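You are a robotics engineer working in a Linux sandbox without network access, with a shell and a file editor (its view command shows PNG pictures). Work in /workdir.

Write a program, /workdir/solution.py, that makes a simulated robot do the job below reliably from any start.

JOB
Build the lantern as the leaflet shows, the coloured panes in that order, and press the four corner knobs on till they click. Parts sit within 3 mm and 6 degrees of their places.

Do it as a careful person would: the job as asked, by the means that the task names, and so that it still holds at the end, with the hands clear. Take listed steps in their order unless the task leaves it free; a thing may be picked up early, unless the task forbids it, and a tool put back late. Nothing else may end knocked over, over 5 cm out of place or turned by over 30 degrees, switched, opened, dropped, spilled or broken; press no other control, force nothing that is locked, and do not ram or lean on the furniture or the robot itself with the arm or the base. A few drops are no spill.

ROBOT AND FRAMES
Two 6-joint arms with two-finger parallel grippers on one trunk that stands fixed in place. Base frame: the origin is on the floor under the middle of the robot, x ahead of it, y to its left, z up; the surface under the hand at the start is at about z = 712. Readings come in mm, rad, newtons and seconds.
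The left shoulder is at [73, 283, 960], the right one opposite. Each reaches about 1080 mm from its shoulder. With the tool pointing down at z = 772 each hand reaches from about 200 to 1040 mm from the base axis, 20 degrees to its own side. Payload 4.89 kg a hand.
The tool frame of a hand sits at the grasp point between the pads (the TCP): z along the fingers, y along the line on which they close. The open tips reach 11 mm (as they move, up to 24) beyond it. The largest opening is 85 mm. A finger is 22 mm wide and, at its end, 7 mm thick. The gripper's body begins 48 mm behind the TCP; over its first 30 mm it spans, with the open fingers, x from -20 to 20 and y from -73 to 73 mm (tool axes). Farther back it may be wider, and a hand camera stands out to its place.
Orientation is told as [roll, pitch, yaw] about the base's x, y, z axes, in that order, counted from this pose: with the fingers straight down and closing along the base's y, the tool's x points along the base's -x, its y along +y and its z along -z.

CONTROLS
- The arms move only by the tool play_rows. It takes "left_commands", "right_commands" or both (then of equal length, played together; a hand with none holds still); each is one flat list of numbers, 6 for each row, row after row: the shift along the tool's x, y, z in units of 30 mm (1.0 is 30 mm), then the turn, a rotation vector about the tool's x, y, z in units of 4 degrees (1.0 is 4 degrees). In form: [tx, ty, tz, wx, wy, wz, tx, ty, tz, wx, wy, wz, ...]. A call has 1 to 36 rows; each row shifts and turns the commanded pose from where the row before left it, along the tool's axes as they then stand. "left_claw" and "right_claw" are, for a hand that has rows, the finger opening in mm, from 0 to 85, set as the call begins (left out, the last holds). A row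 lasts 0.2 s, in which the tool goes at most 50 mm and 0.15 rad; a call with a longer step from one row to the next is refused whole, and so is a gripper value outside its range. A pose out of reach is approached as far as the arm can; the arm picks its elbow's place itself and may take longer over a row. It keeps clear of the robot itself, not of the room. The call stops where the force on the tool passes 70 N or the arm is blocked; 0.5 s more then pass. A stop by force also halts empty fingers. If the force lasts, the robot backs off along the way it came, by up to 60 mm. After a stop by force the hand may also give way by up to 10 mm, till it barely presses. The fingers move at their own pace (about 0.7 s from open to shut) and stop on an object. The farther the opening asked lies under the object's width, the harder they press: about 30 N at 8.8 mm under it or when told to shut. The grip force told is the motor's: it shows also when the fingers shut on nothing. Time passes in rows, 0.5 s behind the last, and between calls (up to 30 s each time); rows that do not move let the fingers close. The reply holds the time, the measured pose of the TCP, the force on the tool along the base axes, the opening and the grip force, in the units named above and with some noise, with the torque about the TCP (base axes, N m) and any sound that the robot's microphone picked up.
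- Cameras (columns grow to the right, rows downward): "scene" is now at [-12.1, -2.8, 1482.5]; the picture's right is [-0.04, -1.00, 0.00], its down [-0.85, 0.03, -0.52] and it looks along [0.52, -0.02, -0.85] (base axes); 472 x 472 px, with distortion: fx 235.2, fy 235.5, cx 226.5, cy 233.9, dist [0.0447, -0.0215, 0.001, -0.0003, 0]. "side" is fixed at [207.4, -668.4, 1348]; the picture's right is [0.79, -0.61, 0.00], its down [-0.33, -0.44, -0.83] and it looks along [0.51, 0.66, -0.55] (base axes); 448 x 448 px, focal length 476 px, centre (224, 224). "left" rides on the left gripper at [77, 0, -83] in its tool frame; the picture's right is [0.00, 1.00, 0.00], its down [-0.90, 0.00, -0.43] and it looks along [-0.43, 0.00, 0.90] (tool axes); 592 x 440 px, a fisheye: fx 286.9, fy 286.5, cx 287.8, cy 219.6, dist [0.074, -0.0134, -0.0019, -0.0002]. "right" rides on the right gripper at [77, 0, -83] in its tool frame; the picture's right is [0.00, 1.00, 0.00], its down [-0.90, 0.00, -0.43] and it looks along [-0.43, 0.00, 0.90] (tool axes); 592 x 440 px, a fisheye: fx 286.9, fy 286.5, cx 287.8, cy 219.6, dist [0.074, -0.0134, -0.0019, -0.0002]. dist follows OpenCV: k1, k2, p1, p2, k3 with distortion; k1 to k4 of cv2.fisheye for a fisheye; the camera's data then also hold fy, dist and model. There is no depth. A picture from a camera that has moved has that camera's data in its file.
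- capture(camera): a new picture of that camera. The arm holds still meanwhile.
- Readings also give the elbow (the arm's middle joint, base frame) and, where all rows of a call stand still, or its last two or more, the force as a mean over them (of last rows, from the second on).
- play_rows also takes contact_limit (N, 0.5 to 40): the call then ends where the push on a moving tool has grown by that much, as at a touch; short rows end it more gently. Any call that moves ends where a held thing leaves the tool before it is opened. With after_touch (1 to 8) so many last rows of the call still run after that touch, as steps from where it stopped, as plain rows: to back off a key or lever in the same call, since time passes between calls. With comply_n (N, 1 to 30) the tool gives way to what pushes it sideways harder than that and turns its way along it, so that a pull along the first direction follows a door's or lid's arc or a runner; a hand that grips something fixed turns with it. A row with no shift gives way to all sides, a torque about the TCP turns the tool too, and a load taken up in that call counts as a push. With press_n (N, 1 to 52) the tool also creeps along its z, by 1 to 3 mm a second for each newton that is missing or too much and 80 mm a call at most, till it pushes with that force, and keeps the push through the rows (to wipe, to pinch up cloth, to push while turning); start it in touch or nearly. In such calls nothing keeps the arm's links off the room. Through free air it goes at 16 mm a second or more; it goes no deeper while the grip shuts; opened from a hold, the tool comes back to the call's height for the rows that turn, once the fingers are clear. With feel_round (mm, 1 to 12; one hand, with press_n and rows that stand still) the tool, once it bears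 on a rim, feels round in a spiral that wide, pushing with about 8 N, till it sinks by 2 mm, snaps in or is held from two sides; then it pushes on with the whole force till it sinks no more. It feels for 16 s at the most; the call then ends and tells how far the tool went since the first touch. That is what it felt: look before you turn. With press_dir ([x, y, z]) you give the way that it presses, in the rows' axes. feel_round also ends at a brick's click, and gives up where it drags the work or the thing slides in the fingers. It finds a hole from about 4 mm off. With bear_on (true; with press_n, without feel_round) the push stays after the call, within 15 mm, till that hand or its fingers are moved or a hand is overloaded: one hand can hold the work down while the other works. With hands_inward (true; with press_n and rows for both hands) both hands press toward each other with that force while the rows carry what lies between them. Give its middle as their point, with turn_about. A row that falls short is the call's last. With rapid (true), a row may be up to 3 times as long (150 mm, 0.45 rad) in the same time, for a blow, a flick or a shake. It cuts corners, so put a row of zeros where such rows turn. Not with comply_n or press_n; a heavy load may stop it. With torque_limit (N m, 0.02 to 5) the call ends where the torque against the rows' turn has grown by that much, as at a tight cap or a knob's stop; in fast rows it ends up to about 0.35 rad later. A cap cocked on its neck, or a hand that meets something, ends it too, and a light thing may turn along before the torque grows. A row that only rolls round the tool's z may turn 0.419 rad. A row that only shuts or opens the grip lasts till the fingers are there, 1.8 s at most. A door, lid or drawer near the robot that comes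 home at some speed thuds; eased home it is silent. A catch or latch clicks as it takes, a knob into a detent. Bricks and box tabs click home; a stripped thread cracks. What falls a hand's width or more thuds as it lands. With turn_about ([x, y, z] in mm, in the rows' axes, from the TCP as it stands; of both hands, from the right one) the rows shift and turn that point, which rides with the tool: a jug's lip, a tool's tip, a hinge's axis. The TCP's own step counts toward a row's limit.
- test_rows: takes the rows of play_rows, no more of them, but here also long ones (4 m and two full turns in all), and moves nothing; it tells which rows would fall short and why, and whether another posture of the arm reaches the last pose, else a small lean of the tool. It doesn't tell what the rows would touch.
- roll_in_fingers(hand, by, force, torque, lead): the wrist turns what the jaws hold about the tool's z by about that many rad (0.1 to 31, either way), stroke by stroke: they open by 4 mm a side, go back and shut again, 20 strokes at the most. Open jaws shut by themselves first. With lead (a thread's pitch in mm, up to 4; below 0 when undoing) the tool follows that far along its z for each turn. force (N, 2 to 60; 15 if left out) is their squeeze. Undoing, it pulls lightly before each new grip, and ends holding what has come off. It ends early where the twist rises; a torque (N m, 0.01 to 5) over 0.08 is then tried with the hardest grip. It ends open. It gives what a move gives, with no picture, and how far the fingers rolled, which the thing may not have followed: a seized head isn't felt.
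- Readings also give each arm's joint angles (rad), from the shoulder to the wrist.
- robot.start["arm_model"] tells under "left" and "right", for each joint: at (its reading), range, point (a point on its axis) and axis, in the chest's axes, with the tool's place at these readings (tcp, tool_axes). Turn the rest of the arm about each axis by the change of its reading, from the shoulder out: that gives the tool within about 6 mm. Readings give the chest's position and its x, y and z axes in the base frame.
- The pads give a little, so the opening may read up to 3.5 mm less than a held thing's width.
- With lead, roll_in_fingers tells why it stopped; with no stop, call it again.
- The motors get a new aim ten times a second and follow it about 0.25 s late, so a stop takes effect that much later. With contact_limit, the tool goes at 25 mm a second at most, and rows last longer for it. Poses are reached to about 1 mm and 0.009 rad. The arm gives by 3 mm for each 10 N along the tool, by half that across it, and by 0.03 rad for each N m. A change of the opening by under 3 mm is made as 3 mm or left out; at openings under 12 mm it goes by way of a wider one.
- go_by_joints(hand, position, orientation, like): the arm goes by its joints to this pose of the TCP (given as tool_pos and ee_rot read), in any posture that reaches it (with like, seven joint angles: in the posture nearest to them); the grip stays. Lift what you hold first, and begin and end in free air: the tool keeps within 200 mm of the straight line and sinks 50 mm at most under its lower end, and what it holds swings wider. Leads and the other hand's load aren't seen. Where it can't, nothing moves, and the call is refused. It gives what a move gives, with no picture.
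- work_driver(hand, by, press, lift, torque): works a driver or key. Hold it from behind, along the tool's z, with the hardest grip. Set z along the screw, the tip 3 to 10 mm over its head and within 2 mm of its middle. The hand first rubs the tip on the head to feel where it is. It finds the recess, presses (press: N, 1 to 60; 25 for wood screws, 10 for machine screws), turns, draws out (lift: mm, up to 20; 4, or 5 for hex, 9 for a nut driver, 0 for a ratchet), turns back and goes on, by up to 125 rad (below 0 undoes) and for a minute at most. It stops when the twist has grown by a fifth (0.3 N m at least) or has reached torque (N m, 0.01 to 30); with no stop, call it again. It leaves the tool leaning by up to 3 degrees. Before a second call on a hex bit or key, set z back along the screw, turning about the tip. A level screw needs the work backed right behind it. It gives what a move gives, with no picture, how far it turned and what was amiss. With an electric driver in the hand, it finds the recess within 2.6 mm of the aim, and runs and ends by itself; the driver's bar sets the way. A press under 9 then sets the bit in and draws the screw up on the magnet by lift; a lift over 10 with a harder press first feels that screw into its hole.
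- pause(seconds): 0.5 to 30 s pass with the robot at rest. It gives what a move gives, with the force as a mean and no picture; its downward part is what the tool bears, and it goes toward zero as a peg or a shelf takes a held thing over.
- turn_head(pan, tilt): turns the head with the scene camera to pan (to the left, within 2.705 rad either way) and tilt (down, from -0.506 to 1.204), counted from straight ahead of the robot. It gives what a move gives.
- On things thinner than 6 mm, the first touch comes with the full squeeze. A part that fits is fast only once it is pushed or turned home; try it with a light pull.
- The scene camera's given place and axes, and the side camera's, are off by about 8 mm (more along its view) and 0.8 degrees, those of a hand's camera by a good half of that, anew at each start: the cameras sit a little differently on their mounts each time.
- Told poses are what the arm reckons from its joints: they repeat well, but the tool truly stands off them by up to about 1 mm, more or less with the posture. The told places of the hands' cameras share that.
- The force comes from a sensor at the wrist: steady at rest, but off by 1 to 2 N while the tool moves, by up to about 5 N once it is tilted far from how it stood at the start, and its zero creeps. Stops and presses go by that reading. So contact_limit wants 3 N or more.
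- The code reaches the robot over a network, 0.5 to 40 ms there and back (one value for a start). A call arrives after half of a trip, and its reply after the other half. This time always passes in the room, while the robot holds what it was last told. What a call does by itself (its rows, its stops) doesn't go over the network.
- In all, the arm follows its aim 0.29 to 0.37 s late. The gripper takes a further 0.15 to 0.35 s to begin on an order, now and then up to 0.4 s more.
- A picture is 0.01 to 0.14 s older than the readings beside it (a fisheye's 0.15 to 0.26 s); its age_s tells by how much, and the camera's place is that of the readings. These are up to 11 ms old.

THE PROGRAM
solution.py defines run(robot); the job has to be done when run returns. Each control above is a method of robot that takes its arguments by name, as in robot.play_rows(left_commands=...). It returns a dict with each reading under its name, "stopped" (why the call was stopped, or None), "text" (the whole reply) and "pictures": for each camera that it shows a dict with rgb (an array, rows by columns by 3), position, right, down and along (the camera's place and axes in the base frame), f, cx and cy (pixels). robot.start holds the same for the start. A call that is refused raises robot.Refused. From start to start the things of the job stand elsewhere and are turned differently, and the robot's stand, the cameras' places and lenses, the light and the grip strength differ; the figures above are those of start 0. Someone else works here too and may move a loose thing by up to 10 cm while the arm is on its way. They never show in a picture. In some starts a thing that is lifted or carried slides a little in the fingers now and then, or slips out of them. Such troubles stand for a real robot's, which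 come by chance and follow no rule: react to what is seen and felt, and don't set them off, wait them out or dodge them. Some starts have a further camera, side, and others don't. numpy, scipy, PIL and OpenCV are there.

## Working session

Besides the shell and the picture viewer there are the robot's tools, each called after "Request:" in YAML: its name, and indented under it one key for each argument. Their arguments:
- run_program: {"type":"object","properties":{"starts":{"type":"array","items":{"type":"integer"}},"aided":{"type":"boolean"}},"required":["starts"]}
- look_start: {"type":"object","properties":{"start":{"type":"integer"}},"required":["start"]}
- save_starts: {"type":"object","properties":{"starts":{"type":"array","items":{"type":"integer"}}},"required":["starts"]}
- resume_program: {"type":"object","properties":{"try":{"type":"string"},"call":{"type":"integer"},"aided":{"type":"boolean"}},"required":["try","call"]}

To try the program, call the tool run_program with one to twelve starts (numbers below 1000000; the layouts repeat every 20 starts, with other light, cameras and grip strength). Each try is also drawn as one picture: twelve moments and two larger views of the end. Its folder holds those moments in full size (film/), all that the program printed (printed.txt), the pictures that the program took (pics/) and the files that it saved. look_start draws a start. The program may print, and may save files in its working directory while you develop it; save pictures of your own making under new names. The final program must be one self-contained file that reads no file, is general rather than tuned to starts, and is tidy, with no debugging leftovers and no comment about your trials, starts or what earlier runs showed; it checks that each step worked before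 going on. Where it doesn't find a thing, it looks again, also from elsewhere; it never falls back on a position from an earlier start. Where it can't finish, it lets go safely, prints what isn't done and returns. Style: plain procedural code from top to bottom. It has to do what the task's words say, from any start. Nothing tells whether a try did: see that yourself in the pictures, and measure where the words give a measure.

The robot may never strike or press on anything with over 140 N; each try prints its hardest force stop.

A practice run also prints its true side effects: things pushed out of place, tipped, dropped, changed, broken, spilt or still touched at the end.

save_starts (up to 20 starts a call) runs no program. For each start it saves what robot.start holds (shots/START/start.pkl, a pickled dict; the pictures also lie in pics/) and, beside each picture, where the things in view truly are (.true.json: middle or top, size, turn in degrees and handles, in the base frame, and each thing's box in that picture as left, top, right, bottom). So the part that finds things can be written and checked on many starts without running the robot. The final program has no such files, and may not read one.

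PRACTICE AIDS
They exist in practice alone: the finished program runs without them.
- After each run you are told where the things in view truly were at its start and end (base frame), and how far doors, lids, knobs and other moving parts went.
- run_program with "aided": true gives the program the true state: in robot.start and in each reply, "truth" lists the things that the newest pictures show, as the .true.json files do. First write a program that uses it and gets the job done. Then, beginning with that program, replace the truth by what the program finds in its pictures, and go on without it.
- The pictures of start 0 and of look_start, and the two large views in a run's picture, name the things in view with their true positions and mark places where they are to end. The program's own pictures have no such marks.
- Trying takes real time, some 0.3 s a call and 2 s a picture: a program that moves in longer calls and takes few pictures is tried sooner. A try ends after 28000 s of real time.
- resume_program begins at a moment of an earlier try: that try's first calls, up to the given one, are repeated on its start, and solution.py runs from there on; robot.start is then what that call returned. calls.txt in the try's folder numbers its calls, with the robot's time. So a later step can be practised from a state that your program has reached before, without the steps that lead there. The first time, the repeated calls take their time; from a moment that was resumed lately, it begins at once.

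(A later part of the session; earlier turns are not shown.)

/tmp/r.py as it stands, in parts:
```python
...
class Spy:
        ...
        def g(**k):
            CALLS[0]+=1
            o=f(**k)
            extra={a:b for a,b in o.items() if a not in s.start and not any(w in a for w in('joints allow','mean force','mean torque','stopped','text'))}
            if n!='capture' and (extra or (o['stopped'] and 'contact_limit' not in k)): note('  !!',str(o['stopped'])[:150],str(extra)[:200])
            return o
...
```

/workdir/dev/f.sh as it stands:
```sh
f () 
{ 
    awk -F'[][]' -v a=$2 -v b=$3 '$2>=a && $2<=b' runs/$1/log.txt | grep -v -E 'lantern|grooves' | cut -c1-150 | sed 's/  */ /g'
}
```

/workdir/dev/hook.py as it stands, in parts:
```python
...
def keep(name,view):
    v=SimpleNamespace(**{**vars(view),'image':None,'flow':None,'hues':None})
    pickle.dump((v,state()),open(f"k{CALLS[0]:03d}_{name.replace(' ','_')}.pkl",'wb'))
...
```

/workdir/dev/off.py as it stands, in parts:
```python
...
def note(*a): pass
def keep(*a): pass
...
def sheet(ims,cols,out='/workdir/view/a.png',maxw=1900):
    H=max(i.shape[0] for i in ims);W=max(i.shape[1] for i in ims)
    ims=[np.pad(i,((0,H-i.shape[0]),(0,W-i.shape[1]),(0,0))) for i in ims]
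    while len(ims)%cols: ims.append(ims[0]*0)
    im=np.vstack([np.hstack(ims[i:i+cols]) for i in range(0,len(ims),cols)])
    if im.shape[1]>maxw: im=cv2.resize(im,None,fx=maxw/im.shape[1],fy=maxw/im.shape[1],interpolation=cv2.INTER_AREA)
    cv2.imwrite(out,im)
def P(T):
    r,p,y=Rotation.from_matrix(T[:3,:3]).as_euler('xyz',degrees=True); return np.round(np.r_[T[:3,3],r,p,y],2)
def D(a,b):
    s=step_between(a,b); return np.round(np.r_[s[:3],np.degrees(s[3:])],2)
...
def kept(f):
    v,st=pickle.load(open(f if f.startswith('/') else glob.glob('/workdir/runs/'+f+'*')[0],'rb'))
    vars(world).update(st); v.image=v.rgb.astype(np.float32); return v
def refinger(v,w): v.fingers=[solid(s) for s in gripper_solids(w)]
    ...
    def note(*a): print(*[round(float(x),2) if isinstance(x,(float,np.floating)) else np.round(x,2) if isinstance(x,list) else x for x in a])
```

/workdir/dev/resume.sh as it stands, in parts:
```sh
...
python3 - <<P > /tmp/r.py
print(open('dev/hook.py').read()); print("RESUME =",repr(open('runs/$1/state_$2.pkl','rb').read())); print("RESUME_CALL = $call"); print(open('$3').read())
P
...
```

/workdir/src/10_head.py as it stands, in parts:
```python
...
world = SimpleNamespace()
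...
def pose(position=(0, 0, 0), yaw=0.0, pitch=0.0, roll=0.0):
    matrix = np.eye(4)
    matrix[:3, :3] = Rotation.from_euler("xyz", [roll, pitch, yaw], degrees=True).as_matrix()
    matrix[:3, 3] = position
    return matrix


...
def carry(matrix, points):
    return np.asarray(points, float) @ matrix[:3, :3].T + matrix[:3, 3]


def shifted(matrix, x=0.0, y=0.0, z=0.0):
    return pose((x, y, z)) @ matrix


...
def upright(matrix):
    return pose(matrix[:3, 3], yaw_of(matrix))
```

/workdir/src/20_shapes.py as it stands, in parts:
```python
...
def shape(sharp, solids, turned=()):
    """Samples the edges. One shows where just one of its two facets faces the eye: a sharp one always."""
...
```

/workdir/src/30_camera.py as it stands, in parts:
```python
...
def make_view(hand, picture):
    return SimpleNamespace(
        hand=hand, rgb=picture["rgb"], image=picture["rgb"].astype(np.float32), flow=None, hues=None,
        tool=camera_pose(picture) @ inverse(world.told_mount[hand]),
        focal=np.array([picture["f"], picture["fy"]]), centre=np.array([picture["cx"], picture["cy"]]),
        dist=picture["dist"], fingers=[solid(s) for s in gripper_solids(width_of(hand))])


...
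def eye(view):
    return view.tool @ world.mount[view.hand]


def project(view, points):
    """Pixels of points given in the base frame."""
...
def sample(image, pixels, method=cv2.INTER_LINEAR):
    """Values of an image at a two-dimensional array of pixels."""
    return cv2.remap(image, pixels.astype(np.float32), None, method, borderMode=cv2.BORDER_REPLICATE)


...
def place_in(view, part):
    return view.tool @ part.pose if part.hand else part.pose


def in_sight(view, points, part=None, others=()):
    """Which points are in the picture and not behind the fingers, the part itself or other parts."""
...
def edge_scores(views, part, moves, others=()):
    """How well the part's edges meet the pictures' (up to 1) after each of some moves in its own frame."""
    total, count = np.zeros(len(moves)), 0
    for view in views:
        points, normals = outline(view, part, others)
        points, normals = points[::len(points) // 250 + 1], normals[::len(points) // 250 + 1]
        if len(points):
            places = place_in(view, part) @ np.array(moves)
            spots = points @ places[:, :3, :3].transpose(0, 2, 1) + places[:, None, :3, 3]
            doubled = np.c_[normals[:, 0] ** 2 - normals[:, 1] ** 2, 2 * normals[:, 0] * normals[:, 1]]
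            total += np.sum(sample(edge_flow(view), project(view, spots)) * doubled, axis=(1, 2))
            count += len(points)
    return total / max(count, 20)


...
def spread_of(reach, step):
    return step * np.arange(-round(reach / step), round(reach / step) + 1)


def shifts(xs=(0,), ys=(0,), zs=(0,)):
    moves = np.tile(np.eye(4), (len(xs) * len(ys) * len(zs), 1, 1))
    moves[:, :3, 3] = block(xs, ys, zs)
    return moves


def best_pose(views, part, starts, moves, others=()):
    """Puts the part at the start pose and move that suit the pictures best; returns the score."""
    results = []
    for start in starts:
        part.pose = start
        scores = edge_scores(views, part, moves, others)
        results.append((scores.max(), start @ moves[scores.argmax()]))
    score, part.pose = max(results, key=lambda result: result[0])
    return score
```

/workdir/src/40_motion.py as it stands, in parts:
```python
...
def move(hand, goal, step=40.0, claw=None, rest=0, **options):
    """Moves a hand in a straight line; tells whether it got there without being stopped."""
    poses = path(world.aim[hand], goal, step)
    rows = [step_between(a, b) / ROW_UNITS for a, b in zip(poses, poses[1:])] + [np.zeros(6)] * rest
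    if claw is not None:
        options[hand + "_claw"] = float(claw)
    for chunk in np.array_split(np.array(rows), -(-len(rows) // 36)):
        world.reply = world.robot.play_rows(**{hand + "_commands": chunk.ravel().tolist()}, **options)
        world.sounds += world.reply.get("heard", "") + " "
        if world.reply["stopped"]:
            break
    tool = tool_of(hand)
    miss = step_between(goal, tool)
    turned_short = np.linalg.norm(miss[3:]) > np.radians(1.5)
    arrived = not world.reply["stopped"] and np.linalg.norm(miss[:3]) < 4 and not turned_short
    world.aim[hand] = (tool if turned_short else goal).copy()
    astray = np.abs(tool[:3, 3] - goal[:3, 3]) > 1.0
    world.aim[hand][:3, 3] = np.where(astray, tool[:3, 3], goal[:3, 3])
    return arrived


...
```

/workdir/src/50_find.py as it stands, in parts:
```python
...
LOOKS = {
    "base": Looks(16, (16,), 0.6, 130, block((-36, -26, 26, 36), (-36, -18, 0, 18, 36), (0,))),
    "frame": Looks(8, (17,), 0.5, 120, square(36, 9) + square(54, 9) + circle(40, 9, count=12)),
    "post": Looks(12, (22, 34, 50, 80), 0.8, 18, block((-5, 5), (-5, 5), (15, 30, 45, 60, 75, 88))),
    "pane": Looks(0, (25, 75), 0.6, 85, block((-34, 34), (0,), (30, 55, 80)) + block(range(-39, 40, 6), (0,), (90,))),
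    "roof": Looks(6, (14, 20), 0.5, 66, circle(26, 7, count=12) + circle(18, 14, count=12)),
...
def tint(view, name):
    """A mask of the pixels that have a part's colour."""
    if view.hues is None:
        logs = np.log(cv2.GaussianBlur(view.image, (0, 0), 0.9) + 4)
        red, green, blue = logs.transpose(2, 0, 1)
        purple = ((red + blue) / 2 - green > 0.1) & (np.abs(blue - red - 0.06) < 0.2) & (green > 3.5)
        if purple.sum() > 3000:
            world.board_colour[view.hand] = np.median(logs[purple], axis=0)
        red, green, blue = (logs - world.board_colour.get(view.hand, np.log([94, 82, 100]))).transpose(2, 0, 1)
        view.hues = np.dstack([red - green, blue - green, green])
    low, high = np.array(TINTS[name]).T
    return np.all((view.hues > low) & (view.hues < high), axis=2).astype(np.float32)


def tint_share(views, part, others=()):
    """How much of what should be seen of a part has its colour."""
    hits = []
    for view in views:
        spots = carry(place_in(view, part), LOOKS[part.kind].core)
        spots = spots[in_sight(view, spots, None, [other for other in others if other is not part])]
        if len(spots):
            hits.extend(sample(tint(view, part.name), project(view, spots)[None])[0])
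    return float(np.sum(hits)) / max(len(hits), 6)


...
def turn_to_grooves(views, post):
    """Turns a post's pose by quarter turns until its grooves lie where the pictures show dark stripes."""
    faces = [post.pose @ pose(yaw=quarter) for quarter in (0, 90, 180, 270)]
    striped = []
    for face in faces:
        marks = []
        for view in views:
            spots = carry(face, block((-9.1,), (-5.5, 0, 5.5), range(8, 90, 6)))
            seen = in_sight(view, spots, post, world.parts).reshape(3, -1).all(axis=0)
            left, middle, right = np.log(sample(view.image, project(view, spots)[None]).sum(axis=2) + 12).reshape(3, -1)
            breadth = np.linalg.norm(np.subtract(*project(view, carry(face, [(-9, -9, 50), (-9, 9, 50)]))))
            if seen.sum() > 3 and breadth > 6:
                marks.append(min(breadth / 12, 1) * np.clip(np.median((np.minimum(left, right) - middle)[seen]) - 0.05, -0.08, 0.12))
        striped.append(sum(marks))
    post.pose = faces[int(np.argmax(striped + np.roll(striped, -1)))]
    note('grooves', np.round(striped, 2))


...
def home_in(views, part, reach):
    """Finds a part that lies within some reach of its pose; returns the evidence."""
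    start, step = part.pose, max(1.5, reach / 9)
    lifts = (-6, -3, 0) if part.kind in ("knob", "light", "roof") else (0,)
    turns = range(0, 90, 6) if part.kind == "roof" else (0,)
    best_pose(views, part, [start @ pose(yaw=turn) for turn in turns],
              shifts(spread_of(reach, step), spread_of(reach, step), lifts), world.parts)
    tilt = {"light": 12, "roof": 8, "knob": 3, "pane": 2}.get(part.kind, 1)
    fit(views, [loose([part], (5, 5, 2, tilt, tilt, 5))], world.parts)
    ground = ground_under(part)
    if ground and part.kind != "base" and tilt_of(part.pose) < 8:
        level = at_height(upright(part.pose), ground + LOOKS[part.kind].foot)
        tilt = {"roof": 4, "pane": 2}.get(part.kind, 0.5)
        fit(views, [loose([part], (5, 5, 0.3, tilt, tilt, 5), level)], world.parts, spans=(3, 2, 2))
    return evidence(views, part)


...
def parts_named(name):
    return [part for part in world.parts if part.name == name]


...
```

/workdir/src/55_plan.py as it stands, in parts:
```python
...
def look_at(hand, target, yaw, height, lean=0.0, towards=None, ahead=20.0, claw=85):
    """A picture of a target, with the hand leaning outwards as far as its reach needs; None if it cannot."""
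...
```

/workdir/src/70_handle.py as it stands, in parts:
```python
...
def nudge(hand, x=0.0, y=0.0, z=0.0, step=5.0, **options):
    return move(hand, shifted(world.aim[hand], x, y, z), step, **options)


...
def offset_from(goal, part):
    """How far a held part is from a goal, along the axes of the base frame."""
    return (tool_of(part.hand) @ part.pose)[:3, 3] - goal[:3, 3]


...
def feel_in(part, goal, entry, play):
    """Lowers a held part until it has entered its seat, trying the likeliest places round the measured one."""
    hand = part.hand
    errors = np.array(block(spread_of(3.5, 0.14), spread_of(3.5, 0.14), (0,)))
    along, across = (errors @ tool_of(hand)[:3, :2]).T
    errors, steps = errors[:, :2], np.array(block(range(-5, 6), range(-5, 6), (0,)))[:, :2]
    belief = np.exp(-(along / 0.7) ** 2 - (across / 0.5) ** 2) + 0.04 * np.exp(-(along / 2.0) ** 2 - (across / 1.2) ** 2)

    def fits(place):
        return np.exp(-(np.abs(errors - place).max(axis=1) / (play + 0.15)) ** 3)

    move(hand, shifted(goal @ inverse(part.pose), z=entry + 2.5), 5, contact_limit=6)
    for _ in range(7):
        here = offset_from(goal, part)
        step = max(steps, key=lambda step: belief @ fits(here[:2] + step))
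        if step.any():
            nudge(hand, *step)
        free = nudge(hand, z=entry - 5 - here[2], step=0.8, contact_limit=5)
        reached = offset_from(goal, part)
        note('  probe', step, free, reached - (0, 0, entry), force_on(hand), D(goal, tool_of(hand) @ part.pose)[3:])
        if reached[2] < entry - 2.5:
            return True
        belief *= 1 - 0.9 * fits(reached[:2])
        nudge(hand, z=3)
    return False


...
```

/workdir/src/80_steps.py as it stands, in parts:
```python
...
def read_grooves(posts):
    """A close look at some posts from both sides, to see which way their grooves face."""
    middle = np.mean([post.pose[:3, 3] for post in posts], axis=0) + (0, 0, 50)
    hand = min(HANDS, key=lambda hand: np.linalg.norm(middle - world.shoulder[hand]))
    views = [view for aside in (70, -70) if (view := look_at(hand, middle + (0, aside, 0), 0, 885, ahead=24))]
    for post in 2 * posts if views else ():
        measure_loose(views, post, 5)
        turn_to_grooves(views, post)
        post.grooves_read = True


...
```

View /workdir/view/a.png

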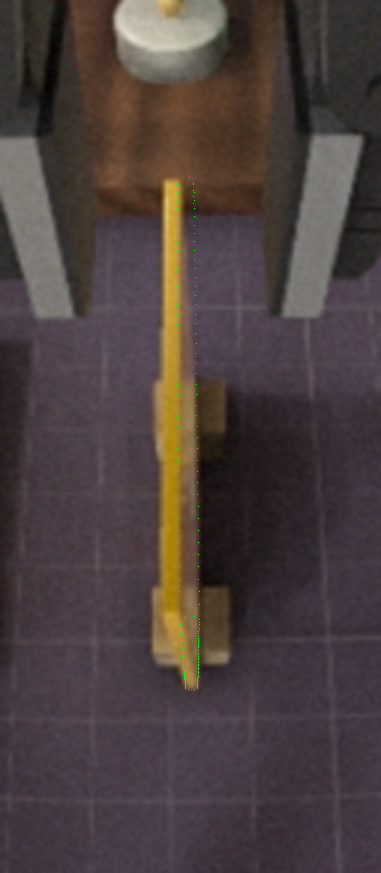

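```bash
cd /workdir; ls runs/018_start0/k4* runs/018_start3/k8* | tr '\n' ' '; . dev/f.sh; f 018_start0 400 440 | cut -c1-120| grep -v probe; python3 - <<'E'
exec(open('/workdir/dev/off.py').read())
ims=[]
for f in ['018_start13/k156']+[g[len('/workdir/runs/'):] for g in sorted(glob.glob('/workdir/runs/018_start0/k4[2-9]*_[hg].pkl'))[:2]]:
    v=kept(f); ims.append(cv2.resize(v.rgb[::-1,::-1,::-1][60:330,170:420],None,fx=2.2,fy=2.2,interpolation=cv2.INTER_CUBIC))
sheet(ims,3)
E
```

```text
runs/018_start0/k404_knob_a.pkl runs/018_start0/k421_knob_h.pkl runs/018_start0/k424_knob_g.pkl runs/018_start0/k431_knob_a.pkl runs/018_start0/k433_knob_a.pkl runs/018_start0/k459_knob_a.pkl runs/018_start0/k461_knob_a.pkl runs/018_start0/k487_knob_a.pkl runs/018_start0/k489_knob_a.pkl runs/018_start3/k824_blue_pane_h.pkl runs/018_start3/k827_blue_pane_g.pkl runs/018_start3/k833_blue_pane_a.pkl [401] gripped 18.3 29.5 [ 0.54 -1.07 -0.27] -0.08 0.15
[403] !! stopped in row 5 (right hand): the held thing left the tool; the commanded pose is now the measured one {}
[404] held knob 0.0 [0.0, -0.25] [-0.08 -0. -7.85 0. 0. 0. ]
[404] LOST knob 0.0
[406] AGAIN knob
[416] found knob 0.53 [581.5 139.8 718. 0. -0. 0.5]
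[416] take knob right 4.1 [581.5 139.8 744.9 0. 0. 45.5] -> [657.4 -3.9 861.5 0. -0. 29.9]
[421] loose knob 0.49 [584.4 138.5 718. 0. -0. 0.4]
[424] loose knob 0.46 [584.3 139.3 717.9 0. 0. 0.9]
[427] gripped 18.3 29.6 [ 0.17 -0.89 -0.05] 0.7 0.0
[431] held knob 0.48 [0.48, 0.39] [ 0.72 0.11 -1.77 -0.06 -0.04 -0. ]
[433] held knob 0.54 [0.54, 0.37] [ 0.62 0.26 -9.47 -0.16 -0.11 0. ]
```

View /workdir/view/a.png

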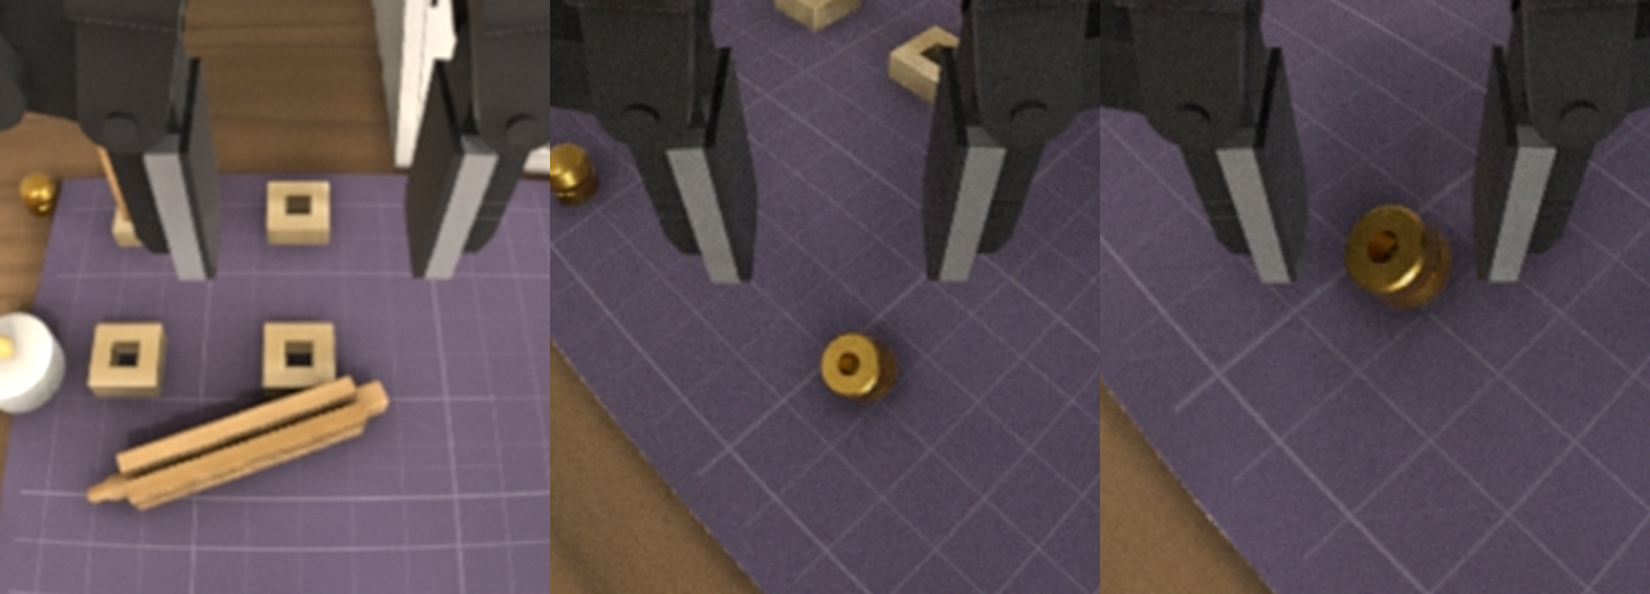

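```bash
cd /workdir; for s in 0 3 10 13; do echo "== $s"; awk '/take post/{p=1;print "--"} /take (light|blue)/{p=0} p&&/probe/' runs/018_start$s/log.txt | sed 's/ \+/ /g; s/\[[0-9]*\] probe//' | cut -c1-64 ; done | head -90
```

```text
== 0
--
 [ 0 -1] True [-0.01 -0.32 -4.57] [-0.3 -1.7 1.6] [0.02 0.09 0.1
--
 [0 0] True [-0.31 0.16 -5.53] [-0.2 -0.4 0.2] [-0.09 0.28 0.29]
--
 [0 0] False [-0.01 -0.39 -2. ] [-0.5 -0.2 1.5] [0.07 0.17 0.11]
 [ 0 -1] True [ 0.27 -0.39 -5. ] [0.1 0.6 0.9] [ 0.01 0.17 -0. ]
--
 [ 0 -1] True [-0.02 -0.35 -5.29] [-0.8 0.7 0.8] [-0.11 -0.14 -0
== 3
--
 [0 0] False [ 0.31 0.34 -1.54] [0.4 0.6 0.9] [0.03 0.15 0.03]
 [-1 0] False [-0.33 0.14 -1.33] [0.7 0.9 0.1] [0.14 0.15 0.03]
 [1 0] False [ 0.31 0.24 -1.34] [0.8 0.7 0. ] [0.03 0.15 0.03]
 [-1 0] True [-0.19 0.24 -5.44] [0.2 0.4 0.7] [0.03 0.15 0.03]
--
 [1 0] False [-0.01 0.5 -1.59] [ 0. -0.4 0.2] [ 0.17 0.19 -0.2 ]
 [ 0 -1] False [-0.31 -0.4 -2.19] [ 0.4 -0.2 -0.1] [ 0.17 0.19 -
 [1 0] False [ 0.49 -0.6 -1.69] [ 0.3 -0.1 0.4] [ 0.17 0.19 -0.2
 [0 1] False [ 0.59 0.2 -2.19] [ 0.1 0. -0.2] [ 0.17 0.19 -0.2 ]
 [-1 0] True [-0.11 0.4 -4.29] [ 0.5 -0.1 0.1] [ 0.17 0.19 -0.2 
--
 [0 0] False [-0.04 0.08 -2.05] [-0.9 0.1 0.4] [-0.07 0.11 -0.04
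 [0 0] True [-0.14 -0.22 -5.05] [-0.8 0.2 -0.2] [-0.07 0.11 -0.0
--
 [-1 1] False [-0.66 -0.25 -0.63] [ 0.9 -0.5 0.7] [-0.17 0.41 -0
 [1 0] False [0.64 0.42 0.77] [ 0.2 -0.5 0.1] [-0.17 0.3 -0.23]
 [-1 0] False [-0.16 -0.35 -0.13] [-0.2 -0.4 0.3] [-0.17 0.41 -0
 [1 0] False [-0.32 -0.28 -0.53] [-0.8 -0.2 0.3] [-0.05 0.29 -0.
 [0 0] False [ 0.14 -0.15 -0.03] [ 0.1 -0.9 -0.2] [-0.17 0.41 -0
 [0 0] False [ 0.24 -0.28 -0.63] [-0.1 -0.3 -0.6] [-0.17 0.3 -0.
 [-1 0] False [-0.85 -0.64 -1.22] [-0.7 -0.7 0.5] [ 0.17 0.41 -0
 [0 1] False [0.45 0.28 0.82] [ 0.1 -0.2 0.2] [0.21 0.2 0.11]
 [-1 0] False [-0.79 -0.27 -0.59] [-0.2 -0.7 0.7] [ 0.09 0.03 -0
 [ 0 -1] True [-0.99 -0.51 -4.99] [ 0.5 -0.4 -0.7] [ 0.09 -0.09 
== 10
--
 [0 0] True [-0.22 0.05 -5.14] [-0.6 -2.2 1.7] [-0.34 0.06 0.11]
--
 [0 0] True [-0.17 -0.19 -4.53] [-0.1 0.1 0.2] [ 0.13 -0.1 -0.15
--
 [0 0] False [0.28 0.45 0.55] [-1. 0.2 0.5] [-0.08 0.17 -0.16]
 [ 0 -1] False [ 0.18 -0.85 -1.95] [-0.9 0.3 0.3] [-0.08 0.17 -0
 [0 1] False [ 0.28 -0.25 -1.55] [-1.2 -0.3 0. ] [-0.08 0.17 -0.
 [-1 0] False [ 0.05 -0.29 -1.15] [-0.3 0.6 0.8] [-0.48 0.34 -0.
 [0 0] False [-0.28 -0.03 -0.95] [0.3 0.3 0.1] [ 0.03 0.22 -0.16
 [1 1] False [0.12 0.97 0.35] [-0.7 0.1 1.3] [ 0.03 0.22 -0.16]
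 [-1 -1] False [-0.58 0.17 -0.85] [-0.1 0.1 1.6] [ 0.03 0.22 -0.
 [0 0] False [ 0.08 -0.3 0.29] [-0.8 0.2 1.5] [ 0.06 0.23 -0.08]
 [0 1] False [0.48 0.8 0.39] [-1. -0.8 1.7] [ 0.06 0.23 -0.08]
 [ 0 -1] False [0.08 0. 0.29] [-1.1 0.5 1.3] [ 0.06 0.23 -0.08]
 [-1 0] False [-0.82 0.5 0.19] [-0.7 -0.5 1.6] [ 0.06 0.23 -0.08
 [ 1 -1] False [ 0.04 -1.34 -1.31] [-0.6 0.2 0.7] [-0.05 0.12 -0
 [0 0] True [ 0.34 -0.84 -5.51] [-0.8 0.3 1. ] [-0.05 0.12 -0.08
--
 [-1 -1] False [ 0.25 -0.12 -2.09] [ 0.2 -0.5 -0.4] [-0.33 0.03 
 [0 2] True [ 0.19 0.36 -4.09] [ 0.8 -0.8 1.1] [-0.1 0.2 0.27]
== 13
--
 [-1 -1] True [-0.49 -0.22 -5.37] [-0.1 0.1 0. ] [ 0.07 -0.09 0.
--
--
 [0 0] False [-0.13 -0.2 -1.76] [ 1.3 0.2 -1.1] [-0.02 -0.09 -0.
 [0 0] True [-0.01 -0.3 -5.16] [-0.1 1.1 -0.4] [-0.02 -0.03 -0.0
--
--
--
--
--
--
```

```bash
cd /workdir; python3 - <<'E'
import re
def sub(f,a,b):
    s=open(f).read(); assert s.count(a)==1,(f,a,s.count(a)); open(f,'w').write(s.replace(a,b))
# probe: push on when half entered
sub('src/70_handle.py','''        reached = offset_from(goal, part)
        note('  probe\'''','''        if entry - 3.5 < offset_from(goal, part)[2] < entry - 0.8:
            note('  half', offset_from(goal, part) - (0, 0, entry))
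            free = nudge(hand, z=entry - 5 - offset_from(goal, part)[2], step=0.8, contact_limit=9)
        reached = offset_from(goal, part)
        note('  probe\'''')
sub('src/70_handle.py','if reached[2] < entry - 2.5:','if reached[2] < entry - 3.2:')
# move: log misses, travel retries
sub('src/40_motion.py','''    world.aim[hand] = (tool if turned_short else goal).copy()''','''    if not arrived and not world.reply["stopped"]: note('MISS', hand, D(goal, tool), world.reply['text'][-150:])
    world.aim[hand] = (tool if turned_short else goal).copy()''')
# grooves
sub('src/80_steps.py','''    views = [view for aside in (70, -70) if (view := look_at(hand, middle + (0, aside, 0), 0, 885, ahead=24))]''',
'''    views = [view for yaw in (60, 0, -60) if (view := look_at(hand, middle, yaw, 880, 12, yaw, 24))]
    for i, view in enumerate(views): keep(f'groove{i}', view)''')
sub('src/80_steps.py','from both sides','from three sides')
sub('src/50_find.py','breadth > 6','breadth > 8')
# colour in the search
sub('src/30_camera.py','''def best_pose(views, part, starts, moves, others=()):
    """Puts the part at the start pose and move that suit the pictures best; returns the score."""
    results = []
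    for start in starts:
        part.pose = start
        scores = edge_scores(views, part, moves, others)
''','''def best_pose(views, part, starts, moves, others=(), by_colour=0.0):
    """Puts the part at the start pose and move that suit the pictures best; returns the score."""
    results = []
    for start in starts:
        part.pose = start
        scores = edge_scores(views, part, moves, others)
        if by_colour:
            scores += by_colour * tint_shares(views, part, moves, others)
''')
sub('src/50_find.py','''    if view.hues is None:
''','''    if name in view.tints:
        return view.tints[name]
    if view.hues is None:
''')
sub('src/50_find.py','''    return np.all((view.hues > low) & (view.hues < high), axis=2).astype(np.float32)


def tint_share(views, part, others=()):
    """How much of what should be seen of a part has its colour."""
    hits = []
    for view in views:
        spots = carry(place_in(view, part), LOOKS[part.kind].core)
        spots = spots[in_sight(view, spots, None, [other for other in others if other is not part])]
        if len(spots):
            hits.extend(sample(tint(view, part.name), project(view, spots)[None])[0])
    return float(np.sum(hits)) / max(len(hits), 6)
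''','''    view.tints[name] = np.all((view.hues > low) & (view.hues < high), axis=2).astype(np.float32)
    return view.tints[name]


def tint_shares(views, part, moves, others=()):
    """How much of what should be seen of a part has its colour, after each of some moves in its own frame."""
    total, count = np.zeros(len(moves)), 0
    for view in views:
        place, core = place_in(view, part), np.array(LOOKS[part.kind].core, float)
        core = core[in_sight(view, carry(place, core), None, [other for other in others if other is not part])]
        if len(core):
            total += sample(tint(view, part.name), project(view, carry_each(place @ np.array(moves), core))).sum(axis=1)
            count += len(core)
    return total / max(count, 6)


def tint_share(views, part, others=()):
    return tint_shares(views, part, [np.eye(4)], others)[0]
''')
sub('src/30_camera.py','flow=None, hues=None,','flow=None, hues=None, tints={},')
sub('src/30_camera.py','''            places = place_in(view, part) @ np.array(moves)
            spots = points @ places[:, :3, :3].transpose(0, 2, 1) + places[:, None, :3, 3]
''','''            spots = carry_each(place_in(view, part) @ np.array(moves), points)
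''')
sub('src/10_head.py','''def shifted(matrix''','''def carry_each(matrices, points):
    return points @ matrices[:, :3, :3].transpose(0, 2, 1) + matrices[:, None, :3, 3]


def shifted(matrix''')
sub('src/50_find.py','''    turns = range(0, 90, 6) if part.kind == "roof" else (0,)
    best_pose(views, part, [start @ pose(yaw=turn) for turn in turns],
              shifts(spread_of(reach, step), spread_of(reach, step), lifts), world.parts)
''','''    starts = {"roof": [start @ pose(yaw=turn) for turn in range(0, 90, 6)],
              "pane": [upright(start) @ pose(roll=lean) for lean in (-2, -1, 0, 1, 2)]}.get(part.kind, [start])
    best_pose(views, part, starts, shifts(spread_of(reach, step), spread_of(reach, step), lifts), world.parts, 0.3)
''')
sub('dev/hook.py',"'hues':None}","'hues':None,'tints':{}}")
sub('dev/off.py',"v.image=v.rgb.astype(np.float32); return v","v.image=v.rgb.astype(np.float32); v.tints={}; return v")
E
cat > dev/o12.py <<'E'
exec(open('/workdir/dev/off.py').read())
for f in sorted(glob.glob('/workdir/runs/018_*/k*pane_h.pkl'))[::2]:
    v=kept(f); name=f.split('_')[-3]+' pane'
    p=parts_named(name)[0]
    out=[]
    for d in ((0,0),(3,2),(-3,-1)):
        q=p.pose.copy(); p.pose=shifted(upright(q),*d)
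        s=home_in([v],p,8); out.append((round(s,2),P(p.pose)[[0,1,3]].tolist())); p.pose=q
    print(f[14:40],out)
E
python3 dev/o12.py
```

```text
018_start0/k170_blue_pane_ [(np.float64(0.7), [710.14, -355.7, -1.97]), (np.float64(0.7), [710.13, -355.7, -1.97]), (np.float64(0.7), [710.14, -355.7, -1.97])]
018_start0/k220_yellow_pan [(np.float64(0.81), [710.27, -220.52, -2.21]), (np.float64(0.81), [710.27, -220.52, -2.21]), (np.float64(0.81), [710.27, -220.53, -2.21])]
018_start0/k257_red_pane_h [(np.float64(0.51), [772.4, -349.4, 2.56]), (np.float64(0.71), [780.21, -355.47, -2.19]), (np.float64(0.49), [772.47, -349.41, 2.51])]
018_start10/k239_green_pan [(np.float64(0.73), [729.49, -268.63, -1.88]), (np.float64(0.73), [729.49, -268.63, -1.87]), (np.float64(0.73), [729.48, -268.63, -1.87])]
018_start10/k286_red_pane_ [(np.float64(0.75), [729.5, -404.17, -1.88]), (np.float64(0.75), [729.5, -404.17, -1.88]), (np.float64(0.75), [729.49, -404.17, -1.88])]
018_start3/k343_blue_pane_ [(np.float64(0.72), [760.64, -505.39, 0.91]), (np.float64(0.71), [760.94, -505.39, 0.59]), (np.float64(0.72), [760.65, -505.4, 0.9])]
018_start3/k561_blue_pane_ [(np.float64(0.7), [761.14, -500.93, -0.25]), (np.float64(0.7), [761.14, -500.94, -0.25]), (np.float64(0.7), [761.14, -500.94, -0.25])]
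018_start3/k824_blue_pane_ [(np.float64(0.47), [755.17, -497.4, 0.57]), (np.float64(0.56), [755.1, -502.92, 0.36]), (np.float64(0.59), [756.23, -503.49, -0.09])]
```

```bash
cd /workdir; cat > dev/o13.py <<'E'
exec(open('/workdir/dev/off.py').read())
def ortho(v,place,z,hx,hy,sc=10):
    xs=np.arange(hx,-hx,-1/sc); ys=np.arange(hy,-hy,-1/sc)
    g=np.stack(np.meshgrid(xs,ys,[z],indexing='ij'),-1)[:,:,0]
    im=np.clip(sample(v.image,project(v,carry(place,g)),cv2.INTER_CUBIC)*1.3,0,255).astype(np.uint8)[...,::-1].copy()
    for t in range(-int(hy)//5*5+5,int(hy),5):
        c=int((hy-t)*sc); cv2.line(im,(c,0),(c,14 if t%10==0 else 7),(0,255,0),1)
    for t in range(-int(hx)//5*5+5,int(hx),5):
        r=int((hx-t)*sc); cv2.line(im,(0,r),(14 if t%10==0 else 7,r),(0,255,0),1)
    return im
ims=[]
v=kept('018_start13/k156'); ims.append(ortho(v,pose((750.2,110,718)),12,20,20))
for f in ('018_start0/k257','018_start0/k260'):
    v=kept(f)
    ims.append(ortho(v,pose((710.1,-355.5,718)),19,20,45))
sheet(ims[:2],2)
v=kept('018_start0/k257'); cv2.imwrite('view/b.png',cv2.resize(v.rgb[::-1,::-1,::-1],None,fx=2,fy=2))
E
python3 dev/o13.py; python3 -c "
import cv2,numpy as np
a=cv2.imread('/workdir/view/a.png');b=cv2.imread('/workdir/view/b.png')[200:760]
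W=max(a.shape[1],b.shape[1]);f=lambda i:np.pad(i,((0,0),(0,W-i.shape[1]),(0,0)));cv2.imwrite('/workdir/view/a.png',np.vstack([f(a),f(b)]))"
```

```text
(no output)
```

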